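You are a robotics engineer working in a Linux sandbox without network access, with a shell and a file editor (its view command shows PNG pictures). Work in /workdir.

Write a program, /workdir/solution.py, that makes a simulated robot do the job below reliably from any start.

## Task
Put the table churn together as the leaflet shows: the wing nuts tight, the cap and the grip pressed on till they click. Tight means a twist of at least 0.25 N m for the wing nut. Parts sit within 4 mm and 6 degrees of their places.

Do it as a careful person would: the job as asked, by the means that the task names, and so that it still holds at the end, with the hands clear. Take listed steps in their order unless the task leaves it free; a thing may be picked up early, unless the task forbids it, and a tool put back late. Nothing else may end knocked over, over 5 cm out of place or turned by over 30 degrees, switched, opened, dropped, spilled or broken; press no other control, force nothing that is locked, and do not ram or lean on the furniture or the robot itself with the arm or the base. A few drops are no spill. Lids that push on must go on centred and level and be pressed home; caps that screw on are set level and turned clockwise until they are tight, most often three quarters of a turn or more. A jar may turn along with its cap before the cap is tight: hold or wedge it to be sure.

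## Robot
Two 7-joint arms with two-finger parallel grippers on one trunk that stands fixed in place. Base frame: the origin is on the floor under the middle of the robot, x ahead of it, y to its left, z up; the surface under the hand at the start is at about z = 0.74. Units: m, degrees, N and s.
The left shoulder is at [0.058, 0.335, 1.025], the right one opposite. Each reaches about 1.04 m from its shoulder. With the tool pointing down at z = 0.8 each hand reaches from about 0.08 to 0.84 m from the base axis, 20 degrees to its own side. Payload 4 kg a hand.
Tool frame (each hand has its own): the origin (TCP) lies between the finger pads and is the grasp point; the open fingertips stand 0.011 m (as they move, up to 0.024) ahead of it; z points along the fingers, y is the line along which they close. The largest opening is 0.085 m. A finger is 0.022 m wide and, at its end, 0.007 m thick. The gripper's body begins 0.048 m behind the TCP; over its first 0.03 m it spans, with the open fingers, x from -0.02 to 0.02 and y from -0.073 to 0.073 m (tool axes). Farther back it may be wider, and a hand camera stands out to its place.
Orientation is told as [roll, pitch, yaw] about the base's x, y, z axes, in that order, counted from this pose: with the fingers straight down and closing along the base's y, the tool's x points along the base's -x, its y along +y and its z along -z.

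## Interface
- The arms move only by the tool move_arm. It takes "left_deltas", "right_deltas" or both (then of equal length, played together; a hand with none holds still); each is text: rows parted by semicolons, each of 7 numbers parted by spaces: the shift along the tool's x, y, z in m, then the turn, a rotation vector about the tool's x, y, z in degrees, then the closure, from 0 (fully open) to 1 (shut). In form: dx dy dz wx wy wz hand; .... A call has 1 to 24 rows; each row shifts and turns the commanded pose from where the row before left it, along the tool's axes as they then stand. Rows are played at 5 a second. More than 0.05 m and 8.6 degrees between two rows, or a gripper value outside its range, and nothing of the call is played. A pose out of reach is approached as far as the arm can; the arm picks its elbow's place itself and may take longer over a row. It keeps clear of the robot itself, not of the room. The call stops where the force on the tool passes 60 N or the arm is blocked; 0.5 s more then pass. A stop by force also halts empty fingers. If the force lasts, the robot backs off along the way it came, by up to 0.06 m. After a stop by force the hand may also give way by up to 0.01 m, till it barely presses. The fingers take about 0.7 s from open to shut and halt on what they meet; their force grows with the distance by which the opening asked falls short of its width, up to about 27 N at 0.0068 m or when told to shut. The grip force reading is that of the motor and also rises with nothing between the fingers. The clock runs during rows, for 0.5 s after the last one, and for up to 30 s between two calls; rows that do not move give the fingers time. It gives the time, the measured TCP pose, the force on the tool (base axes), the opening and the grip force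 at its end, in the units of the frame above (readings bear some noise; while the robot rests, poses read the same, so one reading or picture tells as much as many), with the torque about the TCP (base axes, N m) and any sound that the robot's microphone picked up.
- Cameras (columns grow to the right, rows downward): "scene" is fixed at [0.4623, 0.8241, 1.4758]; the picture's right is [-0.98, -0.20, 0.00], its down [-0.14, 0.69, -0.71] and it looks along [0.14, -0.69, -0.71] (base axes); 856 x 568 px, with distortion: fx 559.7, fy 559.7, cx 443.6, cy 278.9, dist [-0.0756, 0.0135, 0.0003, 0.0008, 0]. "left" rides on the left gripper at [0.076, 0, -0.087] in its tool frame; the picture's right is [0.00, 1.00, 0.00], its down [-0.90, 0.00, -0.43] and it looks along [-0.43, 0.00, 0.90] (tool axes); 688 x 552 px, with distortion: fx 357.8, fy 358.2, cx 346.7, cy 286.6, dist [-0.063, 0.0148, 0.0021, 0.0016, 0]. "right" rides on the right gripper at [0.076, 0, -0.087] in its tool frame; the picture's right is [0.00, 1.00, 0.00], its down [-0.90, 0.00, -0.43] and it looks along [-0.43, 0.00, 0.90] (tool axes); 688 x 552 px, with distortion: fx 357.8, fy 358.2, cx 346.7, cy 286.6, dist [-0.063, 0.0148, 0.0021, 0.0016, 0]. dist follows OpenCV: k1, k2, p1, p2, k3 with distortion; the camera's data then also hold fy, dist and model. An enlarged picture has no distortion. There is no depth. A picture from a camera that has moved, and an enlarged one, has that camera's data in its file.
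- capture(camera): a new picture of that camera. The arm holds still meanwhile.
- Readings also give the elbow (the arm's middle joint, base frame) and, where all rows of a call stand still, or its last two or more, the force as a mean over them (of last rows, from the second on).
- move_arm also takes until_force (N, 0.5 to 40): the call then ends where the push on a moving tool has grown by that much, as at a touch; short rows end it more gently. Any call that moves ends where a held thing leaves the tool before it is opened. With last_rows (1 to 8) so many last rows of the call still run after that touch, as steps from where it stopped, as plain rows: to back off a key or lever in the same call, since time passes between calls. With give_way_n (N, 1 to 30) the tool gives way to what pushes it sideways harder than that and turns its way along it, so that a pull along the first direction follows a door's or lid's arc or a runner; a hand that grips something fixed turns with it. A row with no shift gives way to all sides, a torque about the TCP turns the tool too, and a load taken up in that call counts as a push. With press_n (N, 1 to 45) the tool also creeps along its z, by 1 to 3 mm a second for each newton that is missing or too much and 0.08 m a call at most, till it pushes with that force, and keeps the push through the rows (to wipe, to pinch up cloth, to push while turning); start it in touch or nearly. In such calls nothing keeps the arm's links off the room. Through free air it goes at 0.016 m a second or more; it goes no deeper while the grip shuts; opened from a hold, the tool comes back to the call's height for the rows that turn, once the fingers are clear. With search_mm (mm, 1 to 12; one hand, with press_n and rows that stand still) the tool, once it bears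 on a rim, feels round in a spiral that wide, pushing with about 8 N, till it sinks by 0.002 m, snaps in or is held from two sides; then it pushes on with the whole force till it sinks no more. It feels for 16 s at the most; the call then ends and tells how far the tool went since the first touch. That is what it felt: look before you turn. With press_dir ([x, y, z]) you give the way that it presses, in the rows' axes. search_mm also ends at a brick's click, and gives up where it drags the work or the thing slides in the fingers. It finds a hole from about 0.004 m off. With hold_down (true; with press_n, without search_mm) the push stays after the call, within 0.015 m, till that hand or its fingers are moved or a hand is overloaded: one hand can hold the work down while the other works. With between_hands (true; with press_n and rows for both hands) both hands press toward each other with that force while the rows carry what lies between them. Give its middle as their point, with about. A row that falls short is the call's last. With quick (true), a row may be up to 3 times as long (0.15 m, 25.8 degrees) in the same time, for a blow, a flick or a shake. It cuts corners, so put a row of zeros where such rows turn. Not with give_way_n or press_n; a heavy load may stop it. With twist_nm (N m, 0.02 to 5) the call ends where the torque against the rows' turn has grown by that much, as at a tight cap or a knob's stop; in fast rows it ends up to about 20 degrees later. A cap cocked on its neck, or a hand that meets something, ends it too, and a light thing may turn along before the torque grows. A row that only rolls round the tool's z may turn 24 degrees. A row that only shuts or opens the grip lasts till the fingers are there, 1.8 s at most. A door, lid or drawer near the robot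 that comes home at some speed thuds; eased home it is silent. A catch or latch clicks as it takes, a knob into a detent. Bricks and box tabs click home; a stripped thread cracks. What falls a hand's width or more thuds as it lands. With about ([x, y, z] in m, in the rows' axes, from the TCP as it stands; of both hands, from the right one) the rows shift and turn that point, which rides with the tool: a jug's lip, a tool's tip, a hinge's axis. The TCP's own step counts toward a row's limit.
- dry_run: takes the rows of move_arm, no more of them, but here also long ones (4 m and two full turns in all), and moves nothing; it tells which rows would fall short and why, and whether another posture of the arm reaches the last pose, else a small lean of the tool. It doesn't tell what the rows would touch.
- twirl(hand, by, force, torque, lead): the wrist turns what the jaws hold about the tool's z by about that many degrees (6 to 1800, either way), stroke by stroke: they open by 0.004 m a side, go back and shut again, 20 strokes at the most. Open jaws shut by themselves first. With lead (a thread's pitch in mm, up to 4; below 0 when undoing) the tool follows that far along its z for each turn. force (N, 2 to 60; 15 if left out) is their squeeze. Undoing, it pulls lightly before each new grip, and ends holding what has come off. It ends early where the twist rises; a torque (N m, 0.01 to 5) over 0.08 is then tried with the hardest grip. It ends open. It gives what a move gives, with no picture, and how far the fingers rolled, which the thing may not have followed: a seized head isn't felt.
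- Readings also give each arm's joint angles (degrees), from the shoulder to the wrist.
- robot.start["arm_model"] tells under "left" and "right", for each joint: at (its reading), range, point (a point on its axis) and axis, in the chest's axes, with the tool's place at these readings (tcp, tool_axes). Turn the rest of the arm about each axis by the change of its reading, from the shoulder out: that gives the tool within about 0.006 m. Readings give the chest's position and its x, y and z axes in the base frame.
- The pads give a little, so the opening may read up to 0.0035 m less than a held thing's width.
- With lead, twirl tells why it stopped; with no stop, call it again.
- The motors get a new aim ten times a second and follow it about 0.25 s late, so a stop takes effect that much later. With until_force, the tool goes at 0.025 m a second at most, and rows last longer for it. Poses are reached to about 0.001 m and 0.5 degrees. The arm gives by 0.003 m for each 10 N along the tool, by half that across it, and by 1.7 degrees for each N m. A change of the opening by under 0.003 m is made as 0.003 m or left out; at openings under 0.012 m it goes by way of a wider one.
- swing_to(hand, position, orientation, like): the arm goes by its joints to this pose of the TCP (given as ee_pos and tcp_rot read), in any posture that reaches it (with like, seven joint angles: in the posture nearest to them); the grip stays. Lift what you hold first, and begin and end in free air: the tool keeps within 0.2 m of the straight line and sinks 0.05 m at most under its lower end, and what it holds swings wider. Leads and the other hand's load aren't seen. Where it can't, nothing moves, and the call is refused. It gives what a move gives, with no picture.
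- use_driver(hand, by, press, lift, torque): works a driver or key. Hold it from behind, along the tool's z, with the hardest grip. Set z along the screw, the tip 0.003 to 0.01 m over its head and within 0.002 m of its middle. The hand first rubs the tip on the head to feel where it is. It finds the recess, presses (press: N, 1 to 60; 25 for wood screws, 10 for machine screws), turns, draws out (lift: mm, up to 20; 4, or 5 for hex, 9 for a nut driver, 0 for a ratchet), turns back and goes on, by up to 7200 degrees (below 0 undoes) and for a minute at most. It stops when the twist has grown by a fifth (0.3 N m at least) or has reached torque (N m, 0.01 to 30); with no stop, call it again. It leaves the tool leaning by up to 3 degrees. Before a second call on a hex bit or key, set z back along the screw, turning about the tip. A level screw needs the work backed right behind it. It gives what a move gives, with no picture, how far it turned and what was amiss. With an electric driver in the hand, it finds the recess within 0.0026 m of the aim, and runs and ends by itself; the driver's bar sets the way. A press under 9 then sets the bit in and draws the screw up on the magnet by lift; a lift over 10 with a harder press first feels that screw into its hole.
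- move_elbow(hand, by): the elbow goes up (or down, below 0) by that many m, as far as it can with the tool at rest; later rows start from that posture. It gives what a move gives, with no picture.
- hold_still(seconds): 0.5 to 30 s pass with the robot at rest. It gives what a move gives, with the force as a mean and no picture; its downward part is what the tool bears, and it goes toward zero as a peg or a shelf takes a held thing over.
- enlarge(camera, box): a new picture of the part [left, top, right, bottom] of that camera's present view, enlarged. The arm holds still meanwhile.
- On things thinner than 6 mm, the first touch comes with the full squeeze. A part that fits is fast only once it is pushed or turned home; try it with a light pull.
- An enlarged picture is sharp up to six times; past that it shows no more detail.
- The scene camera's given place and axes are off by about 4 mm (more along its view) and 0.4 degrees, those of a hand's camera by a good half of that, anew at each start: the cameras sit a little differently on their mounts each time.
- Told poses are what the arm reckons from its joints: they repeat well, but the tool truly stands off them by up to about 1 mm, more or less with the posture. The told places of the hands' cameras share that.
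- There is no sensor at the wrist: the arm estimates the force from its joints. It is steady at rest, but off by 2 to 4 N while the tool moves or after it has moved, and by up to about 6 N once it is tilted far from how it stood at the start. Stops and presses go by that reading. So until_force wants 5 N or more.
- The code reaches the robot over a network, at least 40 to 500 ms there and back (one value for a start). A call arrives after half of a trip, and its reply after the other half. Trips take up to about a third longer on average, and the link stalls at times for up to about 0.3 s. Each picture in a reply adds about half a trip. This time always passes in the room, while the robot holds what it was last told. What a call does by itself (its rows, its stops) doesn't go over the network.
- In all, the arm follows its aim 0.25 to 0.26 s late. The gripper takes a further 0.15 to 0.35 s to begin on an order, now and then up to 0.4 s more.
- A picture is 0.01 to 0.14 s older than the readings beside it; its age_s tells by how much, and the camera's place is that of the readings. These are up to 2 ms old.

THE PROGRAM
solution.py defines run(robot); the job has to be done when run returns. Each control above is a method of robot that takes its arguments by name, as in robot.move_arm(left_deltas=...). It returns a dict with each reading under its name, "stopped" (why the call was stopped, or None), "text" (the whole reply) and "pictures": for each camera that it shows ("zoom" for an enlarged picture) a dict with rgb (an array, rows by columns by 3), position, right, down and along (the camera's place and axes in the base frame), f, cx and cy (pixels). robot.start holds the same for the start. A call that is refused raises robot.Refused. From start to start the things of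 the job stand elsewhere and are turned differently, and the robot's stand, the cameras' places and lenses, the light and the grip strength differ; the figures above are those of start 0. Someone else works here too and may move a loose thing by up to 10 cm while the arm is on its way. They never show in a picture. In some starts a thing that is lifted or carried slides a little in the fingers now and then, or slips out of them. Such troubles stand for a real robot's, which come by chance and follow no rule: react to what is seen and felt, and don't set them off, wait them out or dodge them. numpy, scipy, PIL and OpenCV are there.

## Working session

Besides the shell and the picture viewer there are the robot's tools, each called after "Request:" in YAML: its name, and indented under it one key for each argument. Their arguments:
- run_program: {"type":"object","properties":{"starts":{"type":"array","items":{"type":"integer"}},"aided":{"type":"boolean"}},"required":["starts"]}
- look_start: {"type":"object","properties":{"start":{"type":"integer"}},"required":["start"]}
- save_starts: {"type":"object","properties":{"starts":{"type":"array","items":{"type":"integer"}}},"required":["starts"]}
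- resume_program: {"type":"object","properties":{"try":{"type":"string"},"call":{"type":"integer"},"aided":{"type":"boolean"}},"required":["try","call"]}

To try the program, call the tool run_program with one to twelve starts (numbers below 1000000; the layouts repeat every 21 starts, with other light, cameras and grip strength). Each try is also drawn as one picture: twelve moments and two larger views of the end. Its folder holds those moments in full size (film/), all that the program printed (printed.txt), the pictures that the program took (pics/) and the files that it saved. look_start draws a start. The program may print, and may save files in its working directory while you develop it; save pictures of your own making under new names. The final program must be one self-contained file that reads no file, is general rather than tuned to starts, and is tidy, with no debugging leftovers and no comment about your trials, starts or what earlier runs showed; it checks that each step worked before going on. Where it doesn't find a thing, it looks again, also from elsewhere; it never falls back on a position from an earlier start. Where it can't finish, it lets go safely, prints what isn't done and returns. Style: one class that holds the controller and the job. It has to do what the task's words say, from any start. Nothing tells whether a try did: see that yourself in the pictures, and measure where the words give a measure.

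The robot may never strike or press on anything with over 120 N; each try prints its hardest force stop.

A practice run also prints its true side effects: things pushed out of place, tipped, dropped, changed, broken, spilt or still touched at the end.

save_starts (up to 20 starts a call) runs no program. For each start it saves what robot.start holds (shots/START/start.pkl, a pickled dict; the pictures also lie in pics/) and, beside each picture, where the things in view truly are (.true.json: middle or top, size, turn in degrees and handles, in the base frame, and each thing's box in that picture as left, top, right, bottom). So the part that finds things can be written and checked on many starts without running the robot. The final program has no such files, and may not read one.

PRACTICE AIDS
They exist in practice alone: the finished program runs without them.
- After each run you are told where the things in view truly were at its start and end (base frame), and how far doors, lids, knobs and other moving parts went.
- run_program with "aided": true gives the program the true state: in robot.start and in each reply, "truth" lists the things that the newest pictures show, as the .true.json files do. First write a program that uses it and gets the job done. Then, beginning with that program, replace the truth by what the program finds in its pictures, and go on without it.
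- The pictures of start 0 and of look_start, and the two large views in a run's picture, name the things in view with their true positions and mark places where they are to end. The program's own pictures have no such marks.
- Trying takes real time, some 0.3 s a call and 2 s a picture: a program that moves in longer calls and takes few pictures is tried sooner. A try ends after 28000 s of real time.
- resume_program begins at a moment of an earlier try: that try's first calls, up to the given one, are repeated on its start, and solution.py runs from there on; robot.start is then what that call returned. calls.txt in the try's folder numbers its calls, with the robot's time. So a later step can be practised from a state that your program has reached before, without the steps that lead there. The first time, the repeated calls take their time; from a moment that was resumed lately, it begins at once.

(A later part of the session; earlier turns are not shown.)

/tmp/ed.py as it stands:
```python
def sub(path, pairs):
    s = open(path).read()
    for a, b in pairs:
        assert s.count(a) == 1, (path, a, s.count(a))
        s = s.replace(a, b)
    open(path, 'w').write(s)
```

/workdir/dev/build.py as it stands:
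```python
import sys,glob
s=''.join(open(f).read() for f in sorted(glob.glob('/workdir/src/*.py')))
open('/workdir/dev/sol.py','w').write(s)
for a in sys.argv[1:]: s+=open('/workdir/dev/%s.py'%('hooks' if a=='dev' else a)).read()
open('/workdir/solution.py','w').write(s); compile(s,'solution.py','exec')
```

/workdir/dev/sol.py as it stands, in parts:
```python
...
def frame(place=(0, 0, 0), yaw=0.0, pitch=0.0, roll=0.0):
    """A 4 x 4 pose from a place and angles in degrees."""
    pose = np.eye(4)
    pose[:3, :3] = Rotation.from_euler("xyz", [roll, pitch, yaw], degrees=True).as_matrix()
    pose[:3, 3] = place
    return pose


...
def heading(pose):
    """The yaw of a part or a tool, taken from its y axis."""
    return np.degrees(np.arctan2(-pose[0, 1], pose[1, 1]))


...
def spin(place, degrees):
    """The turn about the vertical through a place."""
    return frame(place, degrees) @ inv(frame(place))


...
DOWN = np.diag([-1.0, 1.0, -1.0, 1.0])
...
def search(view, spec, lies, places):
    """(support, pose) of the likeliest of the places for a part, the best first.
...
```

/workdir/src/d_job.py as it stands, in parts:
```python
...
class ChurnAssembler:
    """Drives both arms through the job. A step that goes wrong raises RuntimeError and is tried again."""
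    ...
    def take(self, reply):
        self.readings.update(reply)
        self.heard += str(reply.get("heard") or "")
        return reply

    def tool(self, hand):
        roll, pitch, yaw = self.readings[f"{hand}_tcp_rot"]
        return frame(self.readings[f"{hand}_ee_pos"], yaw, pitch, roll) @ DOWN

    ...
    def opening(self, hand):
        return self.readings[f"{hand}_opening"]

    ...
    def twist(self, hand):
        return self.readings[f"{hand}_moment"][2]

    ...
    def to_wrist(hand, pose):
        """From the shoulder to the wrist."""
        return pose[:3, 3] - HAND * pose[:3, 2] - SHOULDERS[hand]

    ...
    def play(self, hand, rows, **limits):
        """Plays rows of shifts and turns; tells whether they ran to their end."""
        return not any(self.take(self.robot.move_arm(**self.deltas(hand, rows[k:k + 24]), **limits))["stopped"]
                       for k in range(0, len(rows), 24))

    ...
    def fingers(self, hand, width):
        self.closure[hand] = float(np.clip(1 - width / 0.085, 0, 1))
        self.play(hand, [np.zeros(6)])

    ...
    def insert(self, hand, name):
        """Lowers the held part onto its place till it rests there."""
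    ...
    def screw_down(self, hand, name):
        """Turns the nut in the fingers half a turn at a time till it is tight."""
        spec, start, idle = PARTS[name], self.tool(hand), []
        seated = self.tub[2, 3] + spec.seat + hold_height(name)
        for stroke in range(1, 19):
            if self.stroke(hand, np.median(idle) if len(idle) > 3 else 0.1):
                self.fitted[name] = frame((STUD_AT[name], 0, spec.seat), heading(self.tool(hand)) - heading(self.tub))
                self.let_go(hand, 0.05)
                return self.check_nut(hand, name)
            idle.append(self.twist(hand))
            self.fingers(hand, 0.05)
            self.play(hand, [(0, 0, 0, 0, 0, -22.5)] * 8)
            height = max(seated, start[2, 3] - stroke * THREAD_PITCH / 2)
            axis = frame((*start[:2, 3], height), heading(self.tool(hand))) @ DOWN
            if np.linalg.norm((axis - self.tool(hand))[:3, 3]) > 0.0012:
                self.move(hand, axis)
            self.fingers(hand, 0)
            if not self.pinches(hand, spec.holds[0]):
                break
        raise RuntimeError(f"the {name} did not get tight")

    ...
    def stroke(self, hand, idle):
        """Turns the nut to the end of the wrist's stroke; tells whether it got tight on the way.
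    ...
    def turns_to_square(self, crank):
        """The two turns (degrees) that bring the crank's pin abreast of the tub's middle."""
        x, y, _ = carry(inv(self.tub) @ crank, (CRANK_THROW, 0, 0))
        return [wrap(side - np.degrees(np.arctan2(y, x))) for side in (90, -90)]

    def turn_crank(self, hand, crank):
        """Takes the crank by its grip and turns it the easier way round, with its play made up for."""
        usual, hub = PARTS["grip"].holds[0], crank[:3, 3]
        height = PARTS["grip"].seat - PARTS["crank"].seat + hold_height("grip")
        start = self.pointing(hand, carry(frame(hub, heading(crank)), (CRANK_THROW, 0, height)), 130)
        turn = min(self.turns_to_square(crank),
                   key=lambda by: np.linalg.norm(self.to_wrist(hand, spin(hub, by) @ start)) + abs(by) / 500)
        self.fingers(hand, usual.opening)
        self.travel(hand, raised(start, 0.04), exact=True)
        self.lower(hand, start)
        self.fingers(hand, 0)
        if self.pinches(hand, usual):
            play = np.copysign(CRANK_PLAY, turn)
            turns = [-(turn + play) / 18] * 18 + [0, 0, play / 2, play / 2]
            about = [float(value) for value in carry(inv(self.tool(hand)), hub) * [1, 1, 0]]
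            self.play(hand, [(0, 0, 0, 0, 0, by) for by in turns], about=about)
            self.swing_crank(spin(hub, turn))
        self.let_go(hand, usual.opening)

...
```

View /workdir/view/nut200.png

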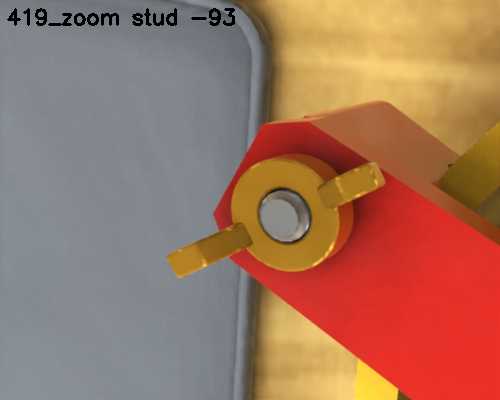

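```bash
cd /workdir && python3 - <<'E'
import sys; sys.path.insert(0,'dev')
from ed import sub
sub('src/d_job.py',[
('''            if self.stroke(hand, np.median(idle) if len(idle) > 3 else 0.1):
''','''            running = np.median(idle) if len(idle) > 3 else 0.1
            if self.stroke(hand, running):
                print(f"The {name} is tight under a twist of {self.twist(hand) - running:.2f} N m.")
'''),
('''        turn = min(self.turns_to_square(crank),
                   key=lambda by: np.linalg.norm(self.to_wrist(hand, spin(hub, by) @ start)) + abs(by) / 500)
''','''        turn = min(self.turns_to_square(crank),
                   key=lambda by: np.linalg.norm(self.to_wrist(hand, spin(hub, by) @ start)) + abs(by) / 500)
'''),
])
E
python3 dev/build.py && cp -r src dev/src_v8 && diff dev/src_v7/d_job.py src/d_job.py; awk 'length>120' solution.py | wc -l; md5sum solution.py
python3 - <<'E'
import sys; sys.path.insert(0,'/workdir/dev')
from sol import *
c=ChurnAssembler.__new__(ChurnAssembler); c.tub=frame((.538,.024,.74),56)
print(c.turns_to_square(frame((.5397,.024,.896),144)), c.turns_to_square(frame((.538,.024,.896),-34)))
E
```

```text
795c795,797
<             if self.stroke(hand, np.median(idle) if len(idle) > 3 else 0.1):
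---
>             running = np.median(idle) if len(idle) > 3 else 0.1
>             if self.stroke(hand, running):
>                 print(f"The {name} is tight under a twist of {self.twist(hand) - running:.2f} N m.")
871c873
<         for _ in range(3):
---
>         for allowed in (1.3, 1.3, 1.8, 2.3, 2.8):
877c879
<             if abs(wrap(heading(crank) - heading(self.tub) - 90, 180)) < 3:
---
>             if min(np.abs(self.turns_to_square(crank))) < allowed:
881a884,888
>     def turns_to_square(self, crank):
>         """The two turns (degrees) that bring the crank's pin abreast of the tub's middle."""
>         x, y, _ = carry(inv(self.tub) @ crank, (CRANK_THROW, 0, 0))
>         return [wrap(side - np.degrees(np.arctan2(y, x))) for side in (90, -90)]
> 
887c894
<         turn = min((wrap(heading(self.tub) + side - heading(crank)) for side in (90, -90)),
---
>         turn = min(self.turns_to_square(crank),
0
fbcfac67e94648bce81a609d15c6ae95  solution.py
[np.float64(3.067518327017069), np.float64(-176.93248167298293)] [np.float64(179.99999999999994), np.float64(-5.684341886080802e-14)]
```

Request:
run_program:
  starts: [296,297,298,299,300,301,302,303,304,305,306,307]
  aided: false

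```text
start 296: the program ran to its end; ended at 1281 s after 640 calls; force stops 0; side effects: none; picture: runs/033_start296/film.png
truly, at the start (base frame, m): churn tub middle [0.566, 0.099, 0.825], turned -152.0 degrees; cream can middle [0.645, 0.42, 0.796], turned -109.0 degrees; dasher middle [0.543, 0.354, 0.826], turned -89.0 degrees; can lid middle [0.509, 0.47, 0.757], turned -109.0 degrees; red bridge middle [0.573, -0.09, 0.751], turned -2.0 degrees; black crank middle [0.489, -0.184, 0.766], turned -84.0 degrees; wing nut middle [0.656, -0.162, 0.754], turned -22.0 degrees; wing nut middle [0.654, -0.228, 0.754], turned 8.0 degrees; shaft cap middle [0.571, -0.16, 0.752], turned -92.0 degrees; wooden grip middle [0.55, -0.223, 0.756], turned -3.0 degrees; crank tray middle [0.571, -0.16, 0.747], turned -92.0 degrees; cream can tray middle [0.564, 0.4, 0.747], turned -109.0 degrees
truly, at the end (base frame, m): churn tub middle [0.523, 0.087, 0.825], turned 152.0 degrees; cream can middle [0.522, 0.088, 0.806], turned -133.0 degrees; dasher middle [0.522, 0.088, 0.84], turned 154.0 degrees; can lid middle [0.522, 0.088, 0.864], turned -106.0 degrees; red bridge middle [0.522, 0.088, 0.889], turned -28.0 degrees; black crank middle [0.51, 0.064, 0.918], turned -117.0 degrees; wing nut middle [0.605, 0.043, 0.906], turned -49.0 degrees; wing nut middle [0.441, 0.131, 0.906], turned -37.0 degrees; shaft cap middle [0.522, 0.088, 0.92], turned -161.0 degrees; wooden grip middle [0.496, 0.038, 0.934], turned 164.0 degrees; cream can tray middle [0.564, 0.4, 0.747], turned -109.0 degrees; crank tray middle [0.573, -0.16, 0.747], turned -91.0 degrees
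Trouble: the left arm stopped: stopped in row 4 (left hand): the held thing left the tool; the commanded pose is now the measured one
Trouble: the left arm stopped: stopped in row 6 (left hand): the held thing left the tool; the commanded pose is now the measured one
Trouble: the left arm stopped: stopped in row 6 (left hand): the held thing left the tool; the commanded pose is now the measured one
The first nut is tight under a twist of 0.65 N m.
The second nut is tight under a twist of 0.54 N m.
Trouble: the crank is no longer where it was
The churn is put together.

start 297: the program ran to its end; ended at 820 s after 465 calls; force stops 0; side effects: none; picture: runs/033_start297/film.png
truly, at the start (base frame, m): churn tub middle [0.565, 0.016, 0.825], turned 74.0 degrees; cream can middle [0.605, 0.39, 0.796], turned -77.0 degrees; dasher middle [0.553, 0.281, 0.826], turned -57.0 degrees; can lid middle [0.463, 0.361, 0.757], turned -77.0 degrees; red bridge middle [0.562, -0.195, 0.751], turned -2.0 degrees; black crank middle [0.463, -0.301, 0.766], turned 177.0 degrees; wing nut middle [0.644, -0.268, 0.754], turned -22.0 degrees; wing nut middle [0.642, -0.334, 0.754], turned 8.0 degrees; shaft cap middle [0.574, -0.261, 0.752], turned 26.0 degrees; wooden grip middle [0.557, -0.331, 0.767], turned -92.0 degrees; crank tray middle [0.559, -0.265, 0.747], turned -92.0 degrees; cream can tray middle [0.547, 0.331, 0.747], turned -77.0 degrees; leaflet middle [0.884, 0.117, 0.873], turned -90.0 degrees
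truly, at the end (base frame, m): churn tub middle [0.55, 0.005, 0.825], turned 65.0 degrees; cream can middle [0.551, 0.005, 0.806], turned -29.0 degrees; dasher middle [0.551, 0.004, 0.84], turned 63.0 degrees; can lid middle [0.551, 0.005, 0.864], turned -72.0 degrees; red bridge middle [0.55, 0.005, 0.889], turned -115.0 degrees; black crank middle [0.528, 0.015, 0.918], turned 154.0 degrees; wing nut middle [0.589, 0.089, 0.906], turned -50.0 degrees; wing nut middle [0.511, -0.079, 0.906], turned 115.0 degrees; shaft cap middle [0.551, 0.004, 0.92], turned 86.0 degrees; wooden grip middle [0.501, 0.027, 0.934], turned -14.0 degrees; cream can tray middle [0.547, 0.331, 0.747], turned -77.0 degrees; crank tray middle [0.559, -0.265, 0.747], turned -92.0 degrees
The first nut is tight under a twist of 0.67 N m.
The second nut is tight under a twist of 0.69 N m.
The churn is put together.

start 298: the program ran to its end; ended at 869 s after 487 calls; force stops 0; side effects: none; picture: runs/033_start298/film.png
truly, at the start (base frame, m): churn tub middle [0.42, -0.063, 0.825], turned -45.0 degrees; cream can middle [0.614, 0.262, 0.796], turned -87.0 degrees; dasher middle [0.544, 0.163, 0.826], turned -67.0 degrees; can lid middle [0.482, 0.28, 0.757], turned -172.0 degrees; red bridge middle [0.594, -0.308, 0.751], turned -17.0 degrees; black crank middle [0.48, -0.358, 0.766], turned 53.0 degrees; wing nut middle [0.655, -0.4, 0.754], turned -37.0 degrees; wing nut middle [0.636, -0.463, 0.754], turned -7.0 degrees; shaft cap middle [0.552, -0.395, 0.752], turned -171.0 degrees; wooden grip middle [0.555, -0.438, 0.767], turned -107.0 degrees; crank tray middle [0.574, -0.375, 0.747], turned -107.0 degrees; cream can tray middle [0.547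, 0.213, 0.747], turned -87.0 degrees
truly, at the end (base frame, m): churn tub middle [0.42, -0.059, 0.825], turned -52.0 degrees; cream can middle [0.42, -0.059, 0.806], turned -143.0 degrees; dasher middle [0.421, -0.059, 0.84], turned 36.0 degrees; can lid middle [0.421, -0.059, 0.864], turned -165.0 degrees; red bridge middle [0.421, -0.058, 0.889], turned -52.0 degrees; black crank middle [0.4, -0.076, 0.918], turned -143.0 degrees; wing nut middle [0.363, 0.014, 0.906], turned -46.0 degrees; wing nut middle [0.477, -0.132, 0.906], turned 116.0 degrees; shaft cap middle [0.421, -0.059, 0.92], turned -48.0 degrees; wooden grip middle [0.377, -0.093, 0.934], turned -28.0 degrees; crank tray middle [0.574, -0.375, 0.747], turned -107.0 degrees; cream can tray middle [0.547, 0.213, 0.747], turned -87.0 degrees
The first nut is tight under a twist of 0.65 N m.
The second nut is tight under a twist of 0.65 N m.
Trouble: the right arm stopped: stopped in row 5 (right hand): the held thing left the tool; the commanded pose is now the measured one
The churn is put together.

start 299: the program ran to its end; ended at 1292 s after 596 calls; force stops 0; side effects: none; picture: runs/033_start299/film.png
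truly, at the start (base frame, m): churn tub middle [0.638, 0.023, 0.825], turned 30.0 degrees; cream can middle [0.661, 0.374, 0.796], turned -84.0 degrees; dasher middle [0.597, 0.271, 0.826], turned -64.0 degrees; can lid middle [0.517, 0.361, 0.757], turned -84.0 degrees; red bridge middle [0.622, -0.2, 0.751], turned 10.0 degrees; black crank middle [0.545, -0.308, 0.766], turned -66.0 degrees; wing nut middle [0.718, -0.254, 0.754], turned -10.0 degrees; wing nut middle [0.73, -0.319, 0.754], turned 20.0 degrees; shaft cap middle [0.634, -0.269, 0.752], turned -80.0 degrees; wooden grip middle [0.629, -0.331, 0.756], turned 145.0 degrees; cream can tray middle [0.597, 0.321, 0.747], turned -84.0 degrees; crank tray middle [0.634, -0.269, 0.747], turned -80.0 degrees
truly, at the end (base frame, m): churn tub middle [0.542, -0.001, 0.825], turned 37.0 degrees; cream can middle [0.543, -0.001, 0.806], turned -46.0 degrees; dasher middle [0.543, 0.0, 0.84], turned -142.0 degrees; can lid middle [0.543, 0.0, 0.864], turned -76.0 degrees; red bridge middle [0.543, 0.0, 0.889], turned -143.0 degrees; black crank middle [0.526, 0.021, 0.918], turned 128.0 degrees; wing nut middle [0.617, 0.055, 0.906], turned -47.0 degrees; wing nut middle [0.468, -0.057, 0.906], turned 138.0 degrees; shaft cap middle [0.543, 0.0, 0.92], turned 172.0 degrees; wooden grip middle [0.508, 0.044, 0.934], turned -179.0 degrees; cream can tray middle [0.597, 0.321, 0.747], turned -84.0 degrees; crank tray middle [0.632, -0.267, 0.747], turned -81.0 degrees
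The first nut is tight under a twist of 0.50 N m.
Trouble: the first nut is not down on the bridge
The first nut is tight under a twist of 0.63 N m.
The second nut is tight under a twist of 0.59 N m.
The churn is put together.

start 300: the program ran to its end; ended at 944 s after 506 calls; force stops 0; side effects: none; picture: runs/033_start300/film.png
truly, at the start (base frame, m): churn tub middle [0.598, -0.034, 0.825], turned -150.0 degrees; cream can middle [0.65, 0.332, 0.796], turned -90.0 degrees; dasher middle [0.576, 0.236, 0.826], turned -70.0 degrees; can lid middle [0.505, 0.334, 0.757], turned -90.0 degrees; red bridge middle [0.554, -0.275, 0.751], turned 1.0 degrees; black crank middle [0.475, -0.372, 0.766], turned -81.0 degrees; wing nut middle [0.641, -0.343, 0.754], turned -19.0 degrees; wing nut middle [0.642, -0.409, 0.754], turned 11.0 degrees; shaft cap middle [0.556, -0.345, 0.752], turned -89.0 degrees; wooden grip middle [0.526, -0.39, 0.756], turned 170.0 degrees; crank tray middle [0.556, -0.345, 0.747], turned -89.0 degrees; cream can tray middle [0.58, 0.286, 0.747], turned -90.0 degrees
truly, at the end (base frame, m): churn tub middle [0.553, -0.03, 0.825], turned -151.0 degrees; cream can middle [0.554, -0.03, 0.806], turned -60.0 degrees; dasher middle [0.555, -0.029, 0.84], turned 25.0 degrees; can lid middle [0.554, -0.029, 0.864], turned -76.0 degrees; red bridge middle [0.554, -0.029, 0.889], turned -151.0 degrees; black crank middle [0.567, -0.053, 0.918], turned -62.0 degrees; wing nut middle [0.634, 0.016, 0.906], turned -59.0 degrees; wing nut middle [0.472, -0.075, 0.906], turned 126.0 degrees; shaft cap middle [0.555, -0.029, 0.92], turned 50.0 degrees; wooden grip middle [0.581, -0.078, 0.933], turned -52.0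 degrees; crank tray middle [0.556, -0.345, 0.747], turned -89.0 degrees; cream can tray middle [0.58, 0.286, 0.747], turned -90.0 degrees
The first nut is tight under a twist of 0.45 N m.
The second nut is tight under a twist of 0.62 N m.
The churn is put together.

start 301: the program ran to its end; ended at 1374 s after 601 calls; force stops 0; side effects: none; picture: runs/033_start301/film.png
truly, at the start (base frame, m): churn tub middle [0.674, 0.071, 0.825], turned -72.0 degrees; cream can middle [0.7, 0.42, 0.796], turned -89.0 degrees; dasher middle [0.626, 0.324, 0.826], turned -69.0 degrees; can lid middle [0.555, 0.422, 0.757], turned -89.0 degrees; red bridge middle [0.663, -0.161, 0.751], turned -4.0 degrees; black crank middle [0.544, -0.295, 0.766], turned 59.0 degrees; wing nut middle [0.743, -0.237, 0.754], turned -24.0 degrees; wing nut middle [0.738, -0.303, 0.754], turned 6.0 degrees; shaft cap middle [0.621, -0.287, 0.752], turned -19.0 degrees; wooden grip middle [0.568, -0.213, 0.756], turned -141.0 degrees; cream can tray middle [0.631, 0.375, 0.747], turned -89.0 degrees; crank tray middle [0.658, -0.231, 0.747], turned -94.0 degrees
truly, at the end (base frame, m): churn tub middle [0.607, 0.02, 0.825], turned -74.0 degrees; cream can middle [0.608, 0.021, 0.806], turned 0.0 degrees; dasher middle [0.606, 0.021, 0.84], turned 16.0 degrees; can lid middle [0.607, 0.021, 0.864], turned -72.0 degrees; red bridge middle [0.606, 0.021, 0.889], turned -74.0 degrees; black crank middle [0.58, 0.014, 0.918], turned -163.0 degrees; wing nut middle [0.582, 0.11, 0.906], turned -55.0 degrees; wing nut middle [0.632, -0.069, 0.906], turned -67.0 degrees; shaft cap middle [0.606, 0.022, 0.92], turned 46.0 degrees; wooden grip middle [0.552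, 0.006, 0.933], turned -81.0 degrees; cream can tray middle [0.631, 0.375, 0.747], turned -89.0 degrees; crank tray middle [0.664, -0.227, 0.747], turned -96.0 degrees
The first nut is tight under a twist of 0.64 N m.
The second nut is tight under a twist of 0.42 N m.
Trouble: the grip is no longer where it was
The churn is put together.

start 302: the program ran to its end; ended at 875 s after 510 calls; force stops 0; side effects: none; picture: runs/033_start302/film.png
truly, at the start (base frame, m): churn tub middle [0.602, 0.129, 0.825], turned 116.0 degrees; cream can middle [0.625, 0.467, 0.796], turned -91.0 degrees; dasher middle [0.548, 0.374, 0.826], turned -71.0 degrees; can lid middle [0.48, 0.473, 0.757], turned -91.0 degrees; red bridge middle [0.53, -0.105, 0.751], turned 3.0 degrees; black crank middle [0.455, -0.216, 0.766], turned 16.0 degrees; wing nut middle [0.618, -0.171, 0.754], turned -17.0 degrees; wing nut middle [0.621, -0.237, 0.754], turned 13.0 degrees; shaft cap middle [0.546, -0.182, 0.752], turned 98.0 degrees; wooden grip middle [0.548, -0.237, 0.756], turned -2.0 degrees; crank tray middle [0.533, -0.175, 0.747], turned -87.0 degrees; cream can tray middle [0.554, 0.424, 0.747], turned -91.0 degrees; leaflet middle [0.857, 0.048, 0.873], turned -95.0 degrees
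truly, at the end (base frame, m): churn tub middle [0.564, 0.073, 0.825], turned 108.0 degrees; cream can middle [0.564, 0.072, 0.806], turned -16.0 degrees; dasher middle [0.563, 0.074, 0.84], turned -159.0 degrees; can lid middle [0.563, 0.074, 0.864], turned -89.0 degrees; red bridge middle [0.563, 0.073, 0.889], turned -72.0 degrees; black crank middle [0.539, 0.066, 0.918], turned -160.0 degrees; wing nut middle [0.535, 0.161, 0.906], turned -34.0 degrees; wing nut middle [0.593, -0.016, 0.906], turned 128.0 degrees; shaft cap middle [0.563, 0.074, 0.92], turned 43.0 degrees; wooden grip middle [0.512, 0.056, 0.934], turned 135.0 degrees; cream can tray middle [0.554, 0.424, 0.747], turned -91.0 degrees; crank tray middle [0.53, -0.173, 0.747], turned -88.0 degrees
The first nut is tight under a twist of 0.60 N m.
The second nut is tight under a twist of 0.71 N m.
The churn is put together.

start 303: the program ran to its end; ended at 1058 s after 565 calls; force stops 0; side effects: none; picture: runs/033_start303/film.png
truly, at the start (base frame, m): churn tub middle [0.674, -0.031, 0.825], turned 162.0 degrees; cream can middle [0.74, 0.286, 0.796], turned -105.0 degrees; dasher middle [0.643, 0.214, 0.826], turned -85.0 degrees; can lid middle [0.6, 0.326, 0.757], turned -105.0 degrees; red bridge middle [0.659, -0.27, 0.751], turned -2.0 degrees; black crank middle [0.542, -0.394, 0.766], turned 67.0 degrees; wing nut middle [0.742, -0.342, 0.754], turned -22.0 degrees; wing nut middle [0.74, -0.408, 0.754], turned 8.0 degrees; shaft cap middle [0.661, -0.364, 0.752], turned -55.0 degrees; wooden grip middle [0.616, -0.393, 0.756], turned 106.0 degrees; crank tray middle [0.657, -0.34, 0.747], turned -92.0 degrees
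truly, at the end (base frame, m): churn tub middle [0.571, -0.044, 0.825], turned 144.0 degrees; cream can middle [0.571, -0.044, 0.806], turned -164.0 degrees; dasher middle [0.571, -0.045, 0.84], turned 54.0 degrees; can lid middle [0.571, -0.044, 0.864], turned -98.0 degrees; red bridge middle [0.57, -0.044, 0.889], turned -36.0 degrees; black crank middle [0.556, -0.066, 0.918], turned -125.0 degrees; wing nut middle [0.646, -0.098, 0.906], turned -59.0 degrees; wing nut middle [0.495, 0.01, 0.906], turned 117.0 degrees; shaft cap middle [0.571, -0.045, 0.92], turned 127.0 degrees; wooden grip middle [0.539, -0.09, 0.934], turned -32.0 degrees; crank tray middle [0.654, -0.334, 0.747], turned -93.0 degrees; cream can tray middle [0.661, 0.261, 0.747], turned -105.0 degrees
Trouble: the lid is no longer where it was
The first nut is tight under a twist of 0.61 N m.
The second nut is tight under a twist of 0.64 N m.
The churn is put together.

start 304: the program ran to its end; ended at 1047 s after 556 calls; force stops 0; side effects: none; picture: runs/033_start304/film.png
truly, at the start (base frame, m): churn tub middle [0.622, 0.036, 0.825], turned 109.0 degrees; cream can middle [0.697, 0.392, 0.796], turned -84.0 degrees; dasher middle [0.632, 0.289, 0.826], turned -64.0 degrees; can lid middle [0.552, 0.38, 0.757], turned -84.0 degrees; red bridge middle [0.635, -0.191, 0.751], turned 1.0 degrees; black crank middle [0.552, -0.332, 0.766], turned -120.0 degrees; wing nut middle [0.721, -0.26, 0.754], turned -19.0 degrees; wing nut middle [0.722, -0.326, 0.754], turned 11.0 degrees; shaft cap middle [0.632, -0.276, 0.752], turned 135.0 degrees; wooden grip middle [0.614, -0.323, 0.756], turned 173.0 degrees; crank tray middle [0.636, -0.261, 0.747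], turned -89.0 degrees
truly, at the end (base frame, m): churn tub middle [0.595, 0.005, 0.825], turned 102.0 degrees; cream can middle [0.596, 0.005, 0.806], turned 12.0 degrees; dasher middle [0.596, 0.005, 0.84], turned -167.0 degrees; can lid middle [0.596, 0.005, 0.864], turned -71.0 degrees; red bridge middle [0.595, 0.005, 0.889], turned -78.0 degrees; black crank middle [0.571, -0.001, 0.918], turned -169.0 degrees; wing nut middle [0.614, -0.086, 0.906], turned -51.0 degrees; wing nut middle [0.575, 0.096, 0.906], turned 141.0 degrees; shaft cap middle [0.596, 0.005, 0.92], turned 104.0 degrees; wooden grip middle [0.542, -0.006, 0.934], turned 132.0 degrees; cream can tray middle [0.632, 0.34, 0.747], turned -84.0 degrees; crank tray middle [0.636, -0.261, 0.747], turned -89.0 degrees
Trouble: the left arm stopped: stopped in row 6 (left hand): the held thing left the tool; the commanded pose is now the measured one
Trouble: the right arm stopped: stopped in row 4 (right hand): the held thing left the tool; the commanded pose is now the measured one
The first nut is tight under a twist of 0.69 N m.
The second nut is tight under a twist of 0.42 N m.
The churn is put together.

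start 305: the program ran to its end; ended at 1115 s after 532 calls; force stops 0; side effects: none; picture: runs/033_start305/film.png
truly, at the start (base frame, m): churn tub middle [0.615, 0.064, 0.825], turned 66.0 degrees; cream can middle [0.629, 0.401, 0.796], turned -97.0 degrees; dasher middle [0.542, 0.316, 0.826], turned -77.0 degrees; can lid middle [0.485, 0.422, 0.757], turned -97.0 degrees; red bridge middle [0.585, -0.169, 0.751], turned -9.0 degrees; black crank middle [0.464, -0.286, 0.766], turned 83.0 degrees; wing nut middle [0.658, -0.252, 0.754], turned -29.0 degrees; wing nut middle [0.647, -0.317, 0.754], turned 1.0 degrees; shaft cap middle [0.574, -0.238, 0.752], turned -99.0 degrees; wooden grip middle [0.587, -0.289, 0.756], turned 88.0 degrees; cream can tray middle [0.554, 0.365, 0.747], turned -97.0 degrees; crank tray middle [0.574, -0.238, 0.747], turned -99.0 degrees
truly, at the end (base frame, m): churn tub middle [0.523, 0.026, 0.825], turned 63.0 degrees; cream can middle [0.524, 0.027, 0.806], turned -54.0 degrees; dasher middle [0.525, 0.026, 0.84], turned 62.0 degrees; can lid middle [0.525, 0.027, 0.864], turned -94.0 degrees; red bridge middle [0.524, 0.027, 0.889], turned -117.0 degrees; black crank middle [0.502, 0.038, 0.918], turned 152.0 degrees; wing nut middle [0.565, 0.109, 0.906], turned -39.0 degrees; wing nut middle [0.481, -0.057, 0.906], turned -54.0 degrees; shaft cap middle [0.525, 0.026, 0.92], turned -41.0 degrees; wooden grip middle [0.476, 0.052, 0.934], turned -24.0 degrees; cream can tray middle [0.554, 0.365, 0.747], turned -97.0 degrees; crank tray middle [0.574, -0.238, 0.747], turned -99.0 degrees
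The first nut is tight under a twist of 0.34 N m.
The second nut is tight under a twist of 0.49 N m.
Trouble: the right arm stopped: stopped in row 4 (right hand): the held thing left the tool; the commanded pose is now the measured one
The churn is put together.

start 306: the program ran to its end; ended at 1138 s after 558 calls; force stops 0; side effects: none; picture: runs/033_start306/film.png
truly, at the start (base frame, m): churn tub middle [0.646, -0.082, 0.825], turned 5.0 degrees; cream can middle [0.621, 0.29, 0.796], turned -76.0 degrees; dasher middle [0.571, 0.18, 0.826], turned -56.0 degrees; can lid middle [0.466, 0.274, 0.757], turned -74.0 degrees; red bridge middle [0.595, -0.29, 0.751], turned -17.0 degrees; black crank middle [0.502, -0.384, 0.766], turned 116.0 degrees; wing nut middle [0.656, -0.382, 0.754], turned -37.0 degrees; wing nut middle [0.636, -0.445, 0.754], turned -7.0 degrees; shaft cap middle [0.574, -0.357, 0.752], turned -107.0 degrees; wooden grip middle [0.555, -0.421, 0.767], turned -107.0 degrees; crank tray middle [0.574, -0.357, 0.747], turned -107.0 degrees
truly, at the end (base frame, m): churn tub middle [0.555, -0.031, 0.825], turned -7.0 degrees; cream can middle [0.555, -0.031, 0.806], turned -57.0 degrees; dasher middle [0.557, -0.03, 0.84], turned 78.0 degrees; can lid middle [0.556, -0.031, 0.864], turned -65.0 degrees; red bridge middle [0.556, -0.031, 0.889], turned -7.0 degrees; black crank middle [0.553, -0.057, 0.918], turned -97.0 degrees; wing nut middle [0.648, -0.043, 0.906], turned -82.0 degrees; wing nut middle [0.463, -0.02, 0.906], turned 136.0 degrees; shaft cap middle [0.556, -0.031, 0.92], turned -26.0 degrees; wooden grip middle [0.55, -0.086, 0.934], turned -34.0 degrees; crank tray middle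 [0.574, -0.357, 0.747], turned -107.0 degrees; cream can tray middle [0.564, 0.23, 0.747], turned -76.0 degrees
Trouble: the left arm stopped: stopped in row 6 (left hand): the held thing left the tool; the commanded pose is now the measured one
Trouble: the fingers missed the can
The first nut is tight under a twist of 0.57 N m.
The second nut is tight under a twist of 0.62 N m.
The churn is put together.

start 307: the program ran to its end; ended at 885 s after 510 calls; force stops 0; side effects: none; picture: runs/033_start307/film.png
truly, at the start (base frame, m): churn tub middle [0.622, 0.018, 0.825], turned 39.0 degrees; cream can middle [0.591, 0.376, 0.796], turned -85.0 degrees; dasher middle [0.524, 0.275, 0.826], turned -65.0 degrees; can lid middle [0.446, 0.367, 0.757], turned -85.0 degrees; red bridge middle [0.549, -0.209, 0.751], turned 4.0 degrees; black crank middle [0.458, -0.319, 0.766], turned -136.0 degrees; wing nut middle [0.638, -0.273, 0.754], turned -16.0 degrees; wing nut middle [0.642, -0.339, 0.754], turned 14.0 degrees; shaft cap middle [0.553, -0.278, 0.752], turned -86.0 degrees; wooden grip middle [0.557, -0.344, 0.767], turned -86.0 degrees; crank tray middle [0.553, -0.278, 0.747], turned -86.0 degrees; cream can tray middle [0.525, 0.326, 0.747], turned -85.0 degrees
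truly, at the end (base frame, m): churn tub middle [0.546, -0.005, 0.825], turned 35.0 degrees; cream can middle [0.547, -0.004, 0.806], turned -55.0 degrees; dasher middle [0.548, -0.005, 0.84], turned 32.0 degrees; can lid middle [0.548, -0.005, 0.864], turned -81.0 degrees; red bridge middle [0.547, -0.004, 0.889], turned -145.0 degrees; black crank middle [0.563, -0.027, 0.918], turned -55.0 degrees; wing nut middle [0.623, 0.048, 0.906], turned -64.0 degrees; wing nut middle [0.47, -0.058, 0.906], turned 114.0 degrees; shaft cap middle [0.548, -0.005, 0.92], turned -26.0 degrees; wooden grip middle [0.579, -0.051, 0.933], turned -14.0 degrees; cream can tray middle [0.525, 0.326, 0.747], turned -85.0 degrees; crank tray middle [0.553, -0.278, 0.747], turned -86.0 degrees
The first nut is tight under a twist of 0.49 N m.
The second nut is tight under a twist of 0.65 N m.
The churn is put together.
```

```bash
cd /workdir && cp solution.py dev/final_v8.py && cat dev/hooks.py | head -110
```

```text
# ======== development only
import pickle, time, traceback
np.set_printoptions(precision=1, suppress=True, linewidth=200)
_DEV = Record(n=0, me=None, truth={}, now=[], t0=time.time())
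def _p(pose): return '%s y%.1f l%.1f' % (pose[:3, 3] * 1000, heading(pose), lean(pose))
def _name(model): return [k for k, v in SHAPES.items() if v is model][0]
def _log(*a): print('%6.1f' % _DEV.me.readings['clock'], *a)
def _draw(view, seen):
    im = np.clip(255 * (view.image[..., ::-1] / 255) ** 0.8, 0, 255).astype(np.uint8).copy()
    for p, n in zip(seen.pixels, seen.normals):
        a, b = p + 1j * n * 1.5, p - 1j * n * 1.5
        cv2.line(im, (int(a.real * 16), int(a.imag * 16)), (int(b.real * 16), int(b.imag * 16)), (0, 255, 0), 1, cv2.LINE_AA, 4)
    return im
_settle, _search = settle, search
_quiet = [False]
def settle(views, model, pose, pivot, span, leeway, others=()):
    share, found = _settle(views, model, pose, pivot, span, leeway, others); view = views[0]
    if not _quiet[0]:
        _DEV.n += 1
        d = inv(pivot) @ found @ inv(pose) @ pivot
        _log('  fit#%d v%d %s %.2f' % (_DEV.n, view.id, _name(model), share), _p(found), 'moved', d[:3, 3] * 1000, Rotation.from_matrix(d[:3, :3]).as_rotvec(degrees=True))
        cv2.imwrite('f%03d.jpg' % _DEV.n, _draw(view, visible(view, model, found, others)))
        pickle.dump((view.id, _name(model), pose, pivot, span, leeway, [(_name(m), p) for m, p in others]), open('f%03d.pkl' % _DEV.n, 'wb'))
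    return share, found
_make_out = make_out
def make_out(views, name, place, others):
    _quiet[0] = True; t = time.process_time()
    try: share, found = _make_out(views, name, place, others)
    finally: _quiet[0] = False
    _DEV.n += 1; model = PARTS[name].model
    pickle.dump(([v.id for v in views], name, place, [(_name(m), p) for m, p in others], share, found), open('m%03d.pkl' % _DEV.n, 'wb'))
    _log('  STUDY#%d v%s %s %.2f %.0fs' % (_DEV.n, [v.id for v in views], name, share, time.process_time() - t), '' if found is None else '%s mid %s' % (_p(found), carry(found, model.middle) * 1000))
    _true(name)
    return share, found
def _true(name):
    for t in _DEV.now:
        if t['name'].endswith(name.split()[-1]) and t['centre'][2] < 0.87: _log('  TRUE', t['name'], t['centre'], t['yaw'], t['tilt'])
def search(view, spec, lies, places):
    _quiet[0] = True; t = time.process_time(); model = spec.model
    try: fits = _search(view, spec, lies, places)
    finally: _quiet[0] = False
    if fits: _log('  search v%d %s %.1fs' % (view.id, _name(model), time.process_time() - t), ' | '.join('%.2f %s' % (s, _p(p)) for s, p in fits[:2]))
    return fits
class Dev(ChurnAssembler):
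    views = 0; shut_at = 0
    def take(self, reply):
        if reply.get('stopped'): _log('  STOP', reply['stopped'][:110])
        if reply.get('heard'): _log('  HEARD', reply['heard'])
        if 'out of reach' in reply['text']: _log('  REACH', [l for l in reply['text'].split('\n') if 'out of reach' in l][0][:120])
        for t in reply.get('truth') or []: _DEV.truth[t['name'] + ('%.1f' % t['centre'][2] if 'nut' in t['name'] else '')] = t
        if reply.get('truth'): _DEV.now = reply['truth']
        r = super().take(reply)
        if 'left the tool' in (reply.get('stopped') or ''):
            h = 'left' if '(left' in reply['stopped'] else 'right'
            _log('  SLIP', self.held[h].name if h in self.held else '?', 'since shut %.1f' % (self.readings['clock'] - self.shut_at), self.state(h), 'grip', self.readings[h + '_finger_force'])
        return r
    def view_of(self, hand, picture):
        v = super().view_of(hand, picture); self.views += 1; v.id = self.views
        pickle.dump(({**picture, 'rgb': cv2.imencode('.jpg', picture['rgb'], [1, 97])[1]}, self.tool(hand), self.opening(hand), self.mount_error[hand]), open('v%03d.pkl' % v.id, 'wb'))
        return v
    def state(self, h):
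        r = self.readings
        return 'tcp %s F %s Mz %.2f o %.1f J %s' % (_p(self.tool(h) @ DOWN), np.array(r[h + '_contact_force']), r[h + '_moment'][2], r[h + '_opening'] * 1000, [int(j) for j in r[h + '_joint angles']])
    def lower(self, hand, goal, force=7):
        e = (self.tool(hand) - goal)[:3, 3] * 1000
        r = super().lower(hand, goal, force); _log('  lower from', e, 'to', (self.tool(hand) - goal)[:3, 3] * 1000, self.state(hand)); return r
    def play(self, hand, rows, **k):
        r = super().play(hand, rows, **k)
        if 'twist_nm' in k or (len(rows) == 2 and np.any(rows[1])) or 'about' in k: _log('  play', self.state(hand))
        return r
    def fingers(self, hand, width):
        super().fingers(hand, width)
        if width == 0 and hand not in self.held: self.shut_at = self.readings['clock']; _log('  shut', self.state(hand))
    def calibrate_camera(self, hand):
        super().calibrate_camera(hand); e = self.mount_error[hand]; _log('  cal', e[:3] * 1000, (np.degrees(e[3:]) * 100).round(), _p(self.tub))
    def lift(self, hand, g):
        ih, tool, name = g.in_hand, g.tool, g.name
        _log('  LIFT', name, _p(self.loose[name]), 'hold', [h is g.hold for h in PARTS[name].holds].index(True), 'tool', _p(tool @ DOWN), 'wind %.0f pitch %.0f slant %.0f open %.0f cost %.2f land %.2f' % (self.wind(hand, tool), np.degrees(np.arcsin(tool[2, 0])), np.degrees(np.arctan2(ih[0, 2], -ih[2, 2])), g.opening * 1000, g.cost, landing(g)[0])); super().lift(hand, g)
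    def can_travel(self, hand, goal):
        r = super().can_travel(hand, goal)
        if not r: _log('  dry run refuses', _p(goal @ DOWN), 'wind %.0f pitch %.0f' % (self.wind(hand, goal), np.degrees(np.arcsin(goal[2, 0]))))
        return r
    def feasible(self, hand, options):
        t = time.process_time(); options = list(options); r = super().feasible(hand, options)
        _log('  options', len(options), 'best %.2f' % min([o.cost for o in options], default=99), 'took', None if r is None else '%.2f' % r.cost, 'cpu %.0f' % time.process_time()); return r
    def straighten(self, hand):
        j = self.joints(hand); super().straighten(hand)
        if np.abs(j - self.joints(hand)).max() > 5: _log('  SWING', hand, j, self.joints(hand))
    def slide_tub(self, hand, goal):
        _log('  slide', hand, _p(self.tub), '->', _p(goal), 'strain %.3f -> %.3f' % (self.tub_strain(self.tub), self.tub_strain(goal))); super().slide_tub(hand, goal)
    def attempt(self, step, *a):
        _log('=== ', step.__name__, *a, 'real %.0f cpu %.0f' % (time.time() - _DEV.t0, time.process_time()))
        r = super().attempt(step, *a)
        if a and _DEV.truth and a[0] in PARTS:
            for k, t in _DEV.truth.items():
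                if a[0].split()[-1] == t['name'].split()[-1] or 'tub' in k: _log('  TRUE', k, t['centre'], t['yaw'], t['tilt'], t['foot_top_z'])
        return r
def run(robot):
    _DEV.me = Dev(robot)
    try: _DEV.me.run()
    except Exception: traceback.print_exc(); print(traceback.format_exc())
    print('-' * 2500)
```

```bash
cd /workdir && python3 - <<'E'
import re
for s in (305,299):
    L=[l.split() for l in open(f'runs/033_start{s}/calls.txt') if l[0].isdigit()]
    t=[float(l[1]) for l in L]
    print(s)
    run=[];out=[]
    for i in range(1,len(L)):
        d=t[i]-t[i-1]
        if 230<t[i]<720: out.append('%s:%s%.1f'%(L[i][0],'' if L[i][3]=='move_arm' else L[i][3][0].upper(),d))
    print(' '.join(out))
E
```

```text
305
98:5.6 99:1.5 100:1.7 101:1.6 102:1.9 103:1.2 104:C0.3 105:E0.8 106:1.5 107:3.4 108:C0.3 109:E0.8 110:D1.0 111:1.5 112:1.6 113:5.7 114:2.0 115:E0.3 116:1.7 117:1.2 118:1.3 119:2.4 120:2.2 121:4.6 122:E0.4 123:C0.7 124:1.9 125:E0.4 126:1.6 127:4.4 128:1.5 129:1.4 130:1.9 131:1.6 132:1.3 133:C0.3 134:E0.8 135:1.5 136:3.6 137:2.6 138:C0.3 139:E1.2 140:D6.3 141:1.4 142:1.8 143:5.7 144:2.6 145:C0.3 146:1.7 147:1.2 148:1.3 149:2.5 150:2.1 151:5.6 152:1.9 153:C0.3 154:C0.7 155:3.2 156:C0.3 157:1.6 158:1.2 159:3.3 160:1.5 161:1.6 162:1.7 163:1.8 164:1.3 165:C0.3 166:C0.8 167:1.5 168:3.6 169:C0.4 170:E0.8 171:D3.6 172:1.6 173:1.7 174:5.6 175:2.2 176:E0.4 177:1.6 178:2.6 179:1.7 180:4.4 181:E0.3 182:C0.8 183:E0.9 184:1.8 185:E0.3 186:1.7 187:2.0 188:1.5 189:3.7 190:2.1 191:3.7 192:2.1 193:4.7 194:1.4 195:3.7 196:1.2 197:1.7 198:4.1 199:2.1 200:3.6 201:1.3 202:2.1 203:5.1 204:1.4 205:3.8 206:2.1 207:3.7 208:1.7 209:3.6 210:1.6 211:4.2 212:1.6 213:3.9 214:1.3 215:1.6 216:3.7 217:1.7 218:3.6 219:2.1 220:3.7 221:1.4 222:3.7 223:1.2 224:1.8 225:3.7 226:1.6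 227:3.6 228:1.8 229:3.8 230:1.4 231:3.7 232:1.3 233:2.0 234:4.1 235:1.7 236:3.7 237:1.8 238:5.4 239:1.3 240:1.2 241:1.3 242:1.2 243:1.2 244:1.3 245:1.2 246:1.2 247:1.3 248:1.2 249:1.3 250:1.2 251:1.2 252:1.2 253:1.3 254:1.2 255:1.6 256:1.7 257:1.6 258:1.3 259:C0.3 260:E0.9 261:1.5 262:5.6 263:2.0 264:C0.4 265:E0.7 266:D4.3 267:1.7 268:1.6 269:5.7 270:2.2 271:E0.4 272:2.1 273:2.6 274:1.7 275:4.0 276:E0.3 277:C0.7 278:E0.9 279:1.8 280:E0.3 281:1.6 282:1.9 283:1.4 284:4.1 285:2.1 286:3.2 287:1.3 288:1.6 289:3.6 290:1.4 291:3.4 292:2.1 293:3.3 294:2.4 295:3.2 296:1.2 297:1.6 298:3.6 299:1.7 300:3.3 301:1.6 302:3.6 303:1.6 304:3.6 305:2.1 306:4.8 307:1.5 308:3.5 309:1.3 310:1.6 311:4.6 312:1.4 313:3.8 314:2.4 315:4.4 316:1.4 317:3.4 318:1.2 319:1.7 320:4.4 321:2.1 322:3.4 323:1.8 324:3.6 325:1.7 326:3.3 327:1.3
299
86:1.4 87:E0.5 88:2.5 89:1.4 90:4.4 91:1.9 92:4.1 93:E0.5 94:C1.8 95:2.2 96:E0.5 97:2.1 98:5.8 99:1.6 100:1.6 101:2.0 102:1.9 103:1.4 104:C0.5 105:E1.0 106:1.8 107:3.3 108:C0.5 109:E1.0 110:D1.2 111:1.8 112:1.7 113:5.9 114:2.2 115:E0.5 116:1.9 117:1.4 118:1.3 119:2.6 120:1.7 121:4.6 122:E0.5 123:C0.8 124:2.2 125:E0.5 126:1.8 127:4.6 128:1.7 129:1.5 130:2.0 131:1.7 132:1.5 133:C0.5 134:E1.0 135:1.7 136:4.1 137:2.7 138:C0.5 139:E1.5 140:2.2 141:E0.5 142:3.9 143:E0.5 144:4.1 145:E0.4 146:D10.2 147:1.6 148:5.8 149:1.4 150:5.8 151:2.8 152:C0.5 153:2.3 154:2.6 155:2.3 156:4.9 157:C0.5 158:C0.9 159:3.2 160:C0.5 161:1.8 162:3.4 163:1.7 164:1.8 165:1.8 166:1.8 167:1.3 168:C0.6 169:C1.0 170:1.7 171:4.4 172:C0.5 173:E0.9 174:D1.3 175:1.6 176:1.3 177:5.8 178:2.5 179:E0.5 180:2.2 181:1.4 182:1.4 183:2.8 184:1.8 185:4.4 186:E0.5 187:C0.8 188:E1.1 189:2.0 190:E0.5 191:1.7 192:2.2 193:1.6 194:4.1 195:1.4 196:1.4 197:1.4 198:1.4 199:1.4 200:1.3 201:1.4 202:1.4 203:1.4 204:1.3 205:1.5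 206:1.8 207:4.0 208:1.4 209:2.0 210:3.4 211:1.8 212:4.0 213:2.2 214:3.9 215:1.3 216:1.4 217:1.4 218:1.3 219:1.4 220:1.4 221:1.4 222:1.4 223:1.5 224:1.4 225:1.3 226:1.4 227:1.6 228:3.9 229:1.8 230:4.3 231:1.3 232:1.4 233:1.4 234:1.3 235:1.4 236:1.4 237:1.4 238:1.4 239:1.4 240:1.4 241:1.4 242:1.3 243:1.4 244:1.3 245:1.4 246:1.7 247:1.8 248:1.8 249:1.4 250:C0.4 251:E1.3 252:1.7 253:1.8 254:1.1 255:1.5 256:C0.5 257:E1.1 258:2.2 259:5.7 260:E0.6 261:2.3 262:1.4 263:1.4 264:2.8 265:1.8 266:3.3 267:1.4 268:1.4 269:1.3 270:1.4 271:1.4 272:1.6 273:1.3 274:1.5 275:1.3 276:1.4 277:1.4 278:1.4 279:1.4 280:1.3 281:1.4 282:1.4 283:1.8 284:4.0 285:2.5 286:3.4 287:1.6 288:4.0 289:1.3 290:2.2 291:4.1 292:1.6 293:3.9 294:2.5 295:5.0 296:2.5 297:3.9 298:1.4 299:1.8 300:4.3 301:1.8 302:4.0 303:2.2 304:5.8 305:1.6 306:4.2 307:1.4 308:1.8 309:3.9 310:1.8 311:4.1 312:1.8 313:5.8 314:1.5 315:4.0 316:1.4 317:1.9 318:1.9 319:1.4 320:1.4 321:1.4 322:1.4 323:2.2 324:1.8 325:1.8 326:1.3 327:C0.5 328:E1.1
```

```bash
cd /workdir && python3 - <<'E'
import glob,cv2,numpy as np
fs=sorted(glob.glob('runs/033_start299/pics/*.png'))
print([f.split('/')[-1][:-4] for f in fs if 170<int(f.split('/')[-1][:3])<400])
E
cat > dev/probe_twist.py <<'E'


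def run(robot):
    me = ChurnAssembler(robot); hand = "right"; me.closure[hand] = 1.0
    def show(tag):
        r = me.readings
        print(tag, "Mz %.2f" % me.twist(hand), "M", np.round(r["right_moment"], 2), "F", np.round(r["right_contact_force"], 1), "yaw %.1f" % heading(me.tool(hand) @ DOWN), np.round(me.tool(hand)[:3, 3] * 1000, 1), "open %.1f grip %.1f" % (me.opening(hand) * 1000, r["right_finger_force"]))
    show("start"); robot.capture(camera="right")
    for k in range(16):
        me.play(hand, [(0, 0, 0, 0, 0, 1.5)] * 2); show("step %d" % k)
        if k % 4 == 3: robot.capture(camera="right")
    for k in range(4):
        me.take(robot.hold_still(seconds=1.0)); show("still")
    me.fingers(hand, 0.05); show("open")
    for k in range(4):
        me.take(robot.hold_still(seconds=1.0)); show("still")
    robot.capture(camera="right")
E
python3 dev/build.py probe_twist; grep -h -B1 -A22 "===  fit first nut" /dev/null; python3 - <<'E'
# twist readings of the last tightening of each nut in the logged runs
import glob,re,numpy as np
rows=[]
for f in sorted(glob.glob('/workdir/runs/0(29|30|31)_*'.replace('(29|30|31)','[23][901]')+'/printed.txt')):
    if not re.search(r'/0(29|30|31)_',f): continue
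    for m in re.finditer(r'===  fit (first|second) nut.*?(?====)',open(f).read(),re.S):
        L=[l for l in m.group(0).split('\n') if '  play' in l]
        t=np.array([float(l.split()[0]) for l in L]); mz=np.array([float(re.search(r'Mz (\S+)',l).group(1)) for l in L])
        small=np.r_[False,np.diff(t)<2.0]; n=0
        while n<len(L) and small[-1-n]: n+=1
        idle=np.median(mz[:len(L)-n-1]) if len(L)>n+2 else np.nan
        rows.append((f.split('/')[-2],m.group(1),n,idle,mz[len(L)-n:]-idle,int(small.sum()-n)))
print(len(rows),'nuts; steps',np.bincount([r[2] for r in rows]),'idle %.2f +- %.2f'%(np.nanmean([r[3] for r in rows]),np.nanstd([r[3] for r in rows])))
for r in sorted(rows,key=lambda r:-r[2])[:10]: print(r[0],r[1],r[2],'idle %.2f'%r[3],np.round(r[4],2))
print('extra small steps before the last tightening',[(r[0],r[1],r[5]) for r in rows if r[5]])
E
```

```text
['172_right', '173_zoom', '175_zoom', '178_zoom', '180_zoom', '188_right', '194_right', '195_right', '197_right', '205_right', '206_right', '210_right', '211_zoom', '217_zoom', '225_zoom', '226_right', '227_zoom', '229_zoom', '293_right', '294_zoom', '299_right', '300_zoom', '304_zoom', '375_right', '376_zoom', '379_right', '380_zoom', '387_zoom', '393_zoom', '394_right', '395_zoom', '397_zoom']
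70 nuts; steps [ 0  0  0  7 22 17 13  3  0  2  4  1  1] idle 0.04 +- 0.11
031_start127 second 12 idle 0.07 [0.16 0.08 0.08 0.24 0.38 0.34 0.36 0.6  0.34 0.36 0.57 0.56]
029_start106 second 11 idle 0.12 [0.13 0.1  0.11 0.1  0.18 0.3  0.21 0.43 0.37 0.5  0.68]
029_start106 first 10 idle 0.14 [0.03 0.07 0.16 0.1  0.21 0.39 0.36 0.37 0.49 0.39]
029_start108 first 10 idle -0.14 [0.06 0.14 0.15 0.12 0.34 0.34 0.3  0.46 0.54 0.57]
030_start111 second 10 idle 0.04 [0.38 0.34 0.24 0.16 0.34 0.46 0.29 0.24 0.29 0.62]
031_start127 first 10 idle 0.04 [0.18 0.3  0.42 0.34 0.48 0.28 0.34 0.26 0.36 0.48]
029_start110 first 9 idle 0.15 [0.26 0.15 0.04 0.2  0.24 0.38 0.45 0.48 0.62]
030_start121 first 9 idle 0.08 [0.32 0.4  0.3  0.38 0.24 0.39 0.48 0.34 0.62]
029_start102 second 7 idle 0.11 [0.11 0.1  0.22 0.34 0.5  0.57 0.72]
029_start109 second 7 idle 0.09 [0.14 0.27 0.39 0.55 0.58 0.3  0.66]
extra small steps before the last tightening [('029_start103', 'first', 30), ('029_start103', 'second', 7), ('029_start104', 'first', 8), ('029_start106', 'first', 7), ('029_start106', 'second', 14), ('030_start111', 'second', 7), ('030_start118', 'second', 14), ('031_start124', 'first', 8), ('031_start125', 'second', 8), ('031_start126', 'second', 7), ('031_start128', 'first', 24), ('031_start131', 'second', 6), ('031_start133', 'first', 8)]
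```

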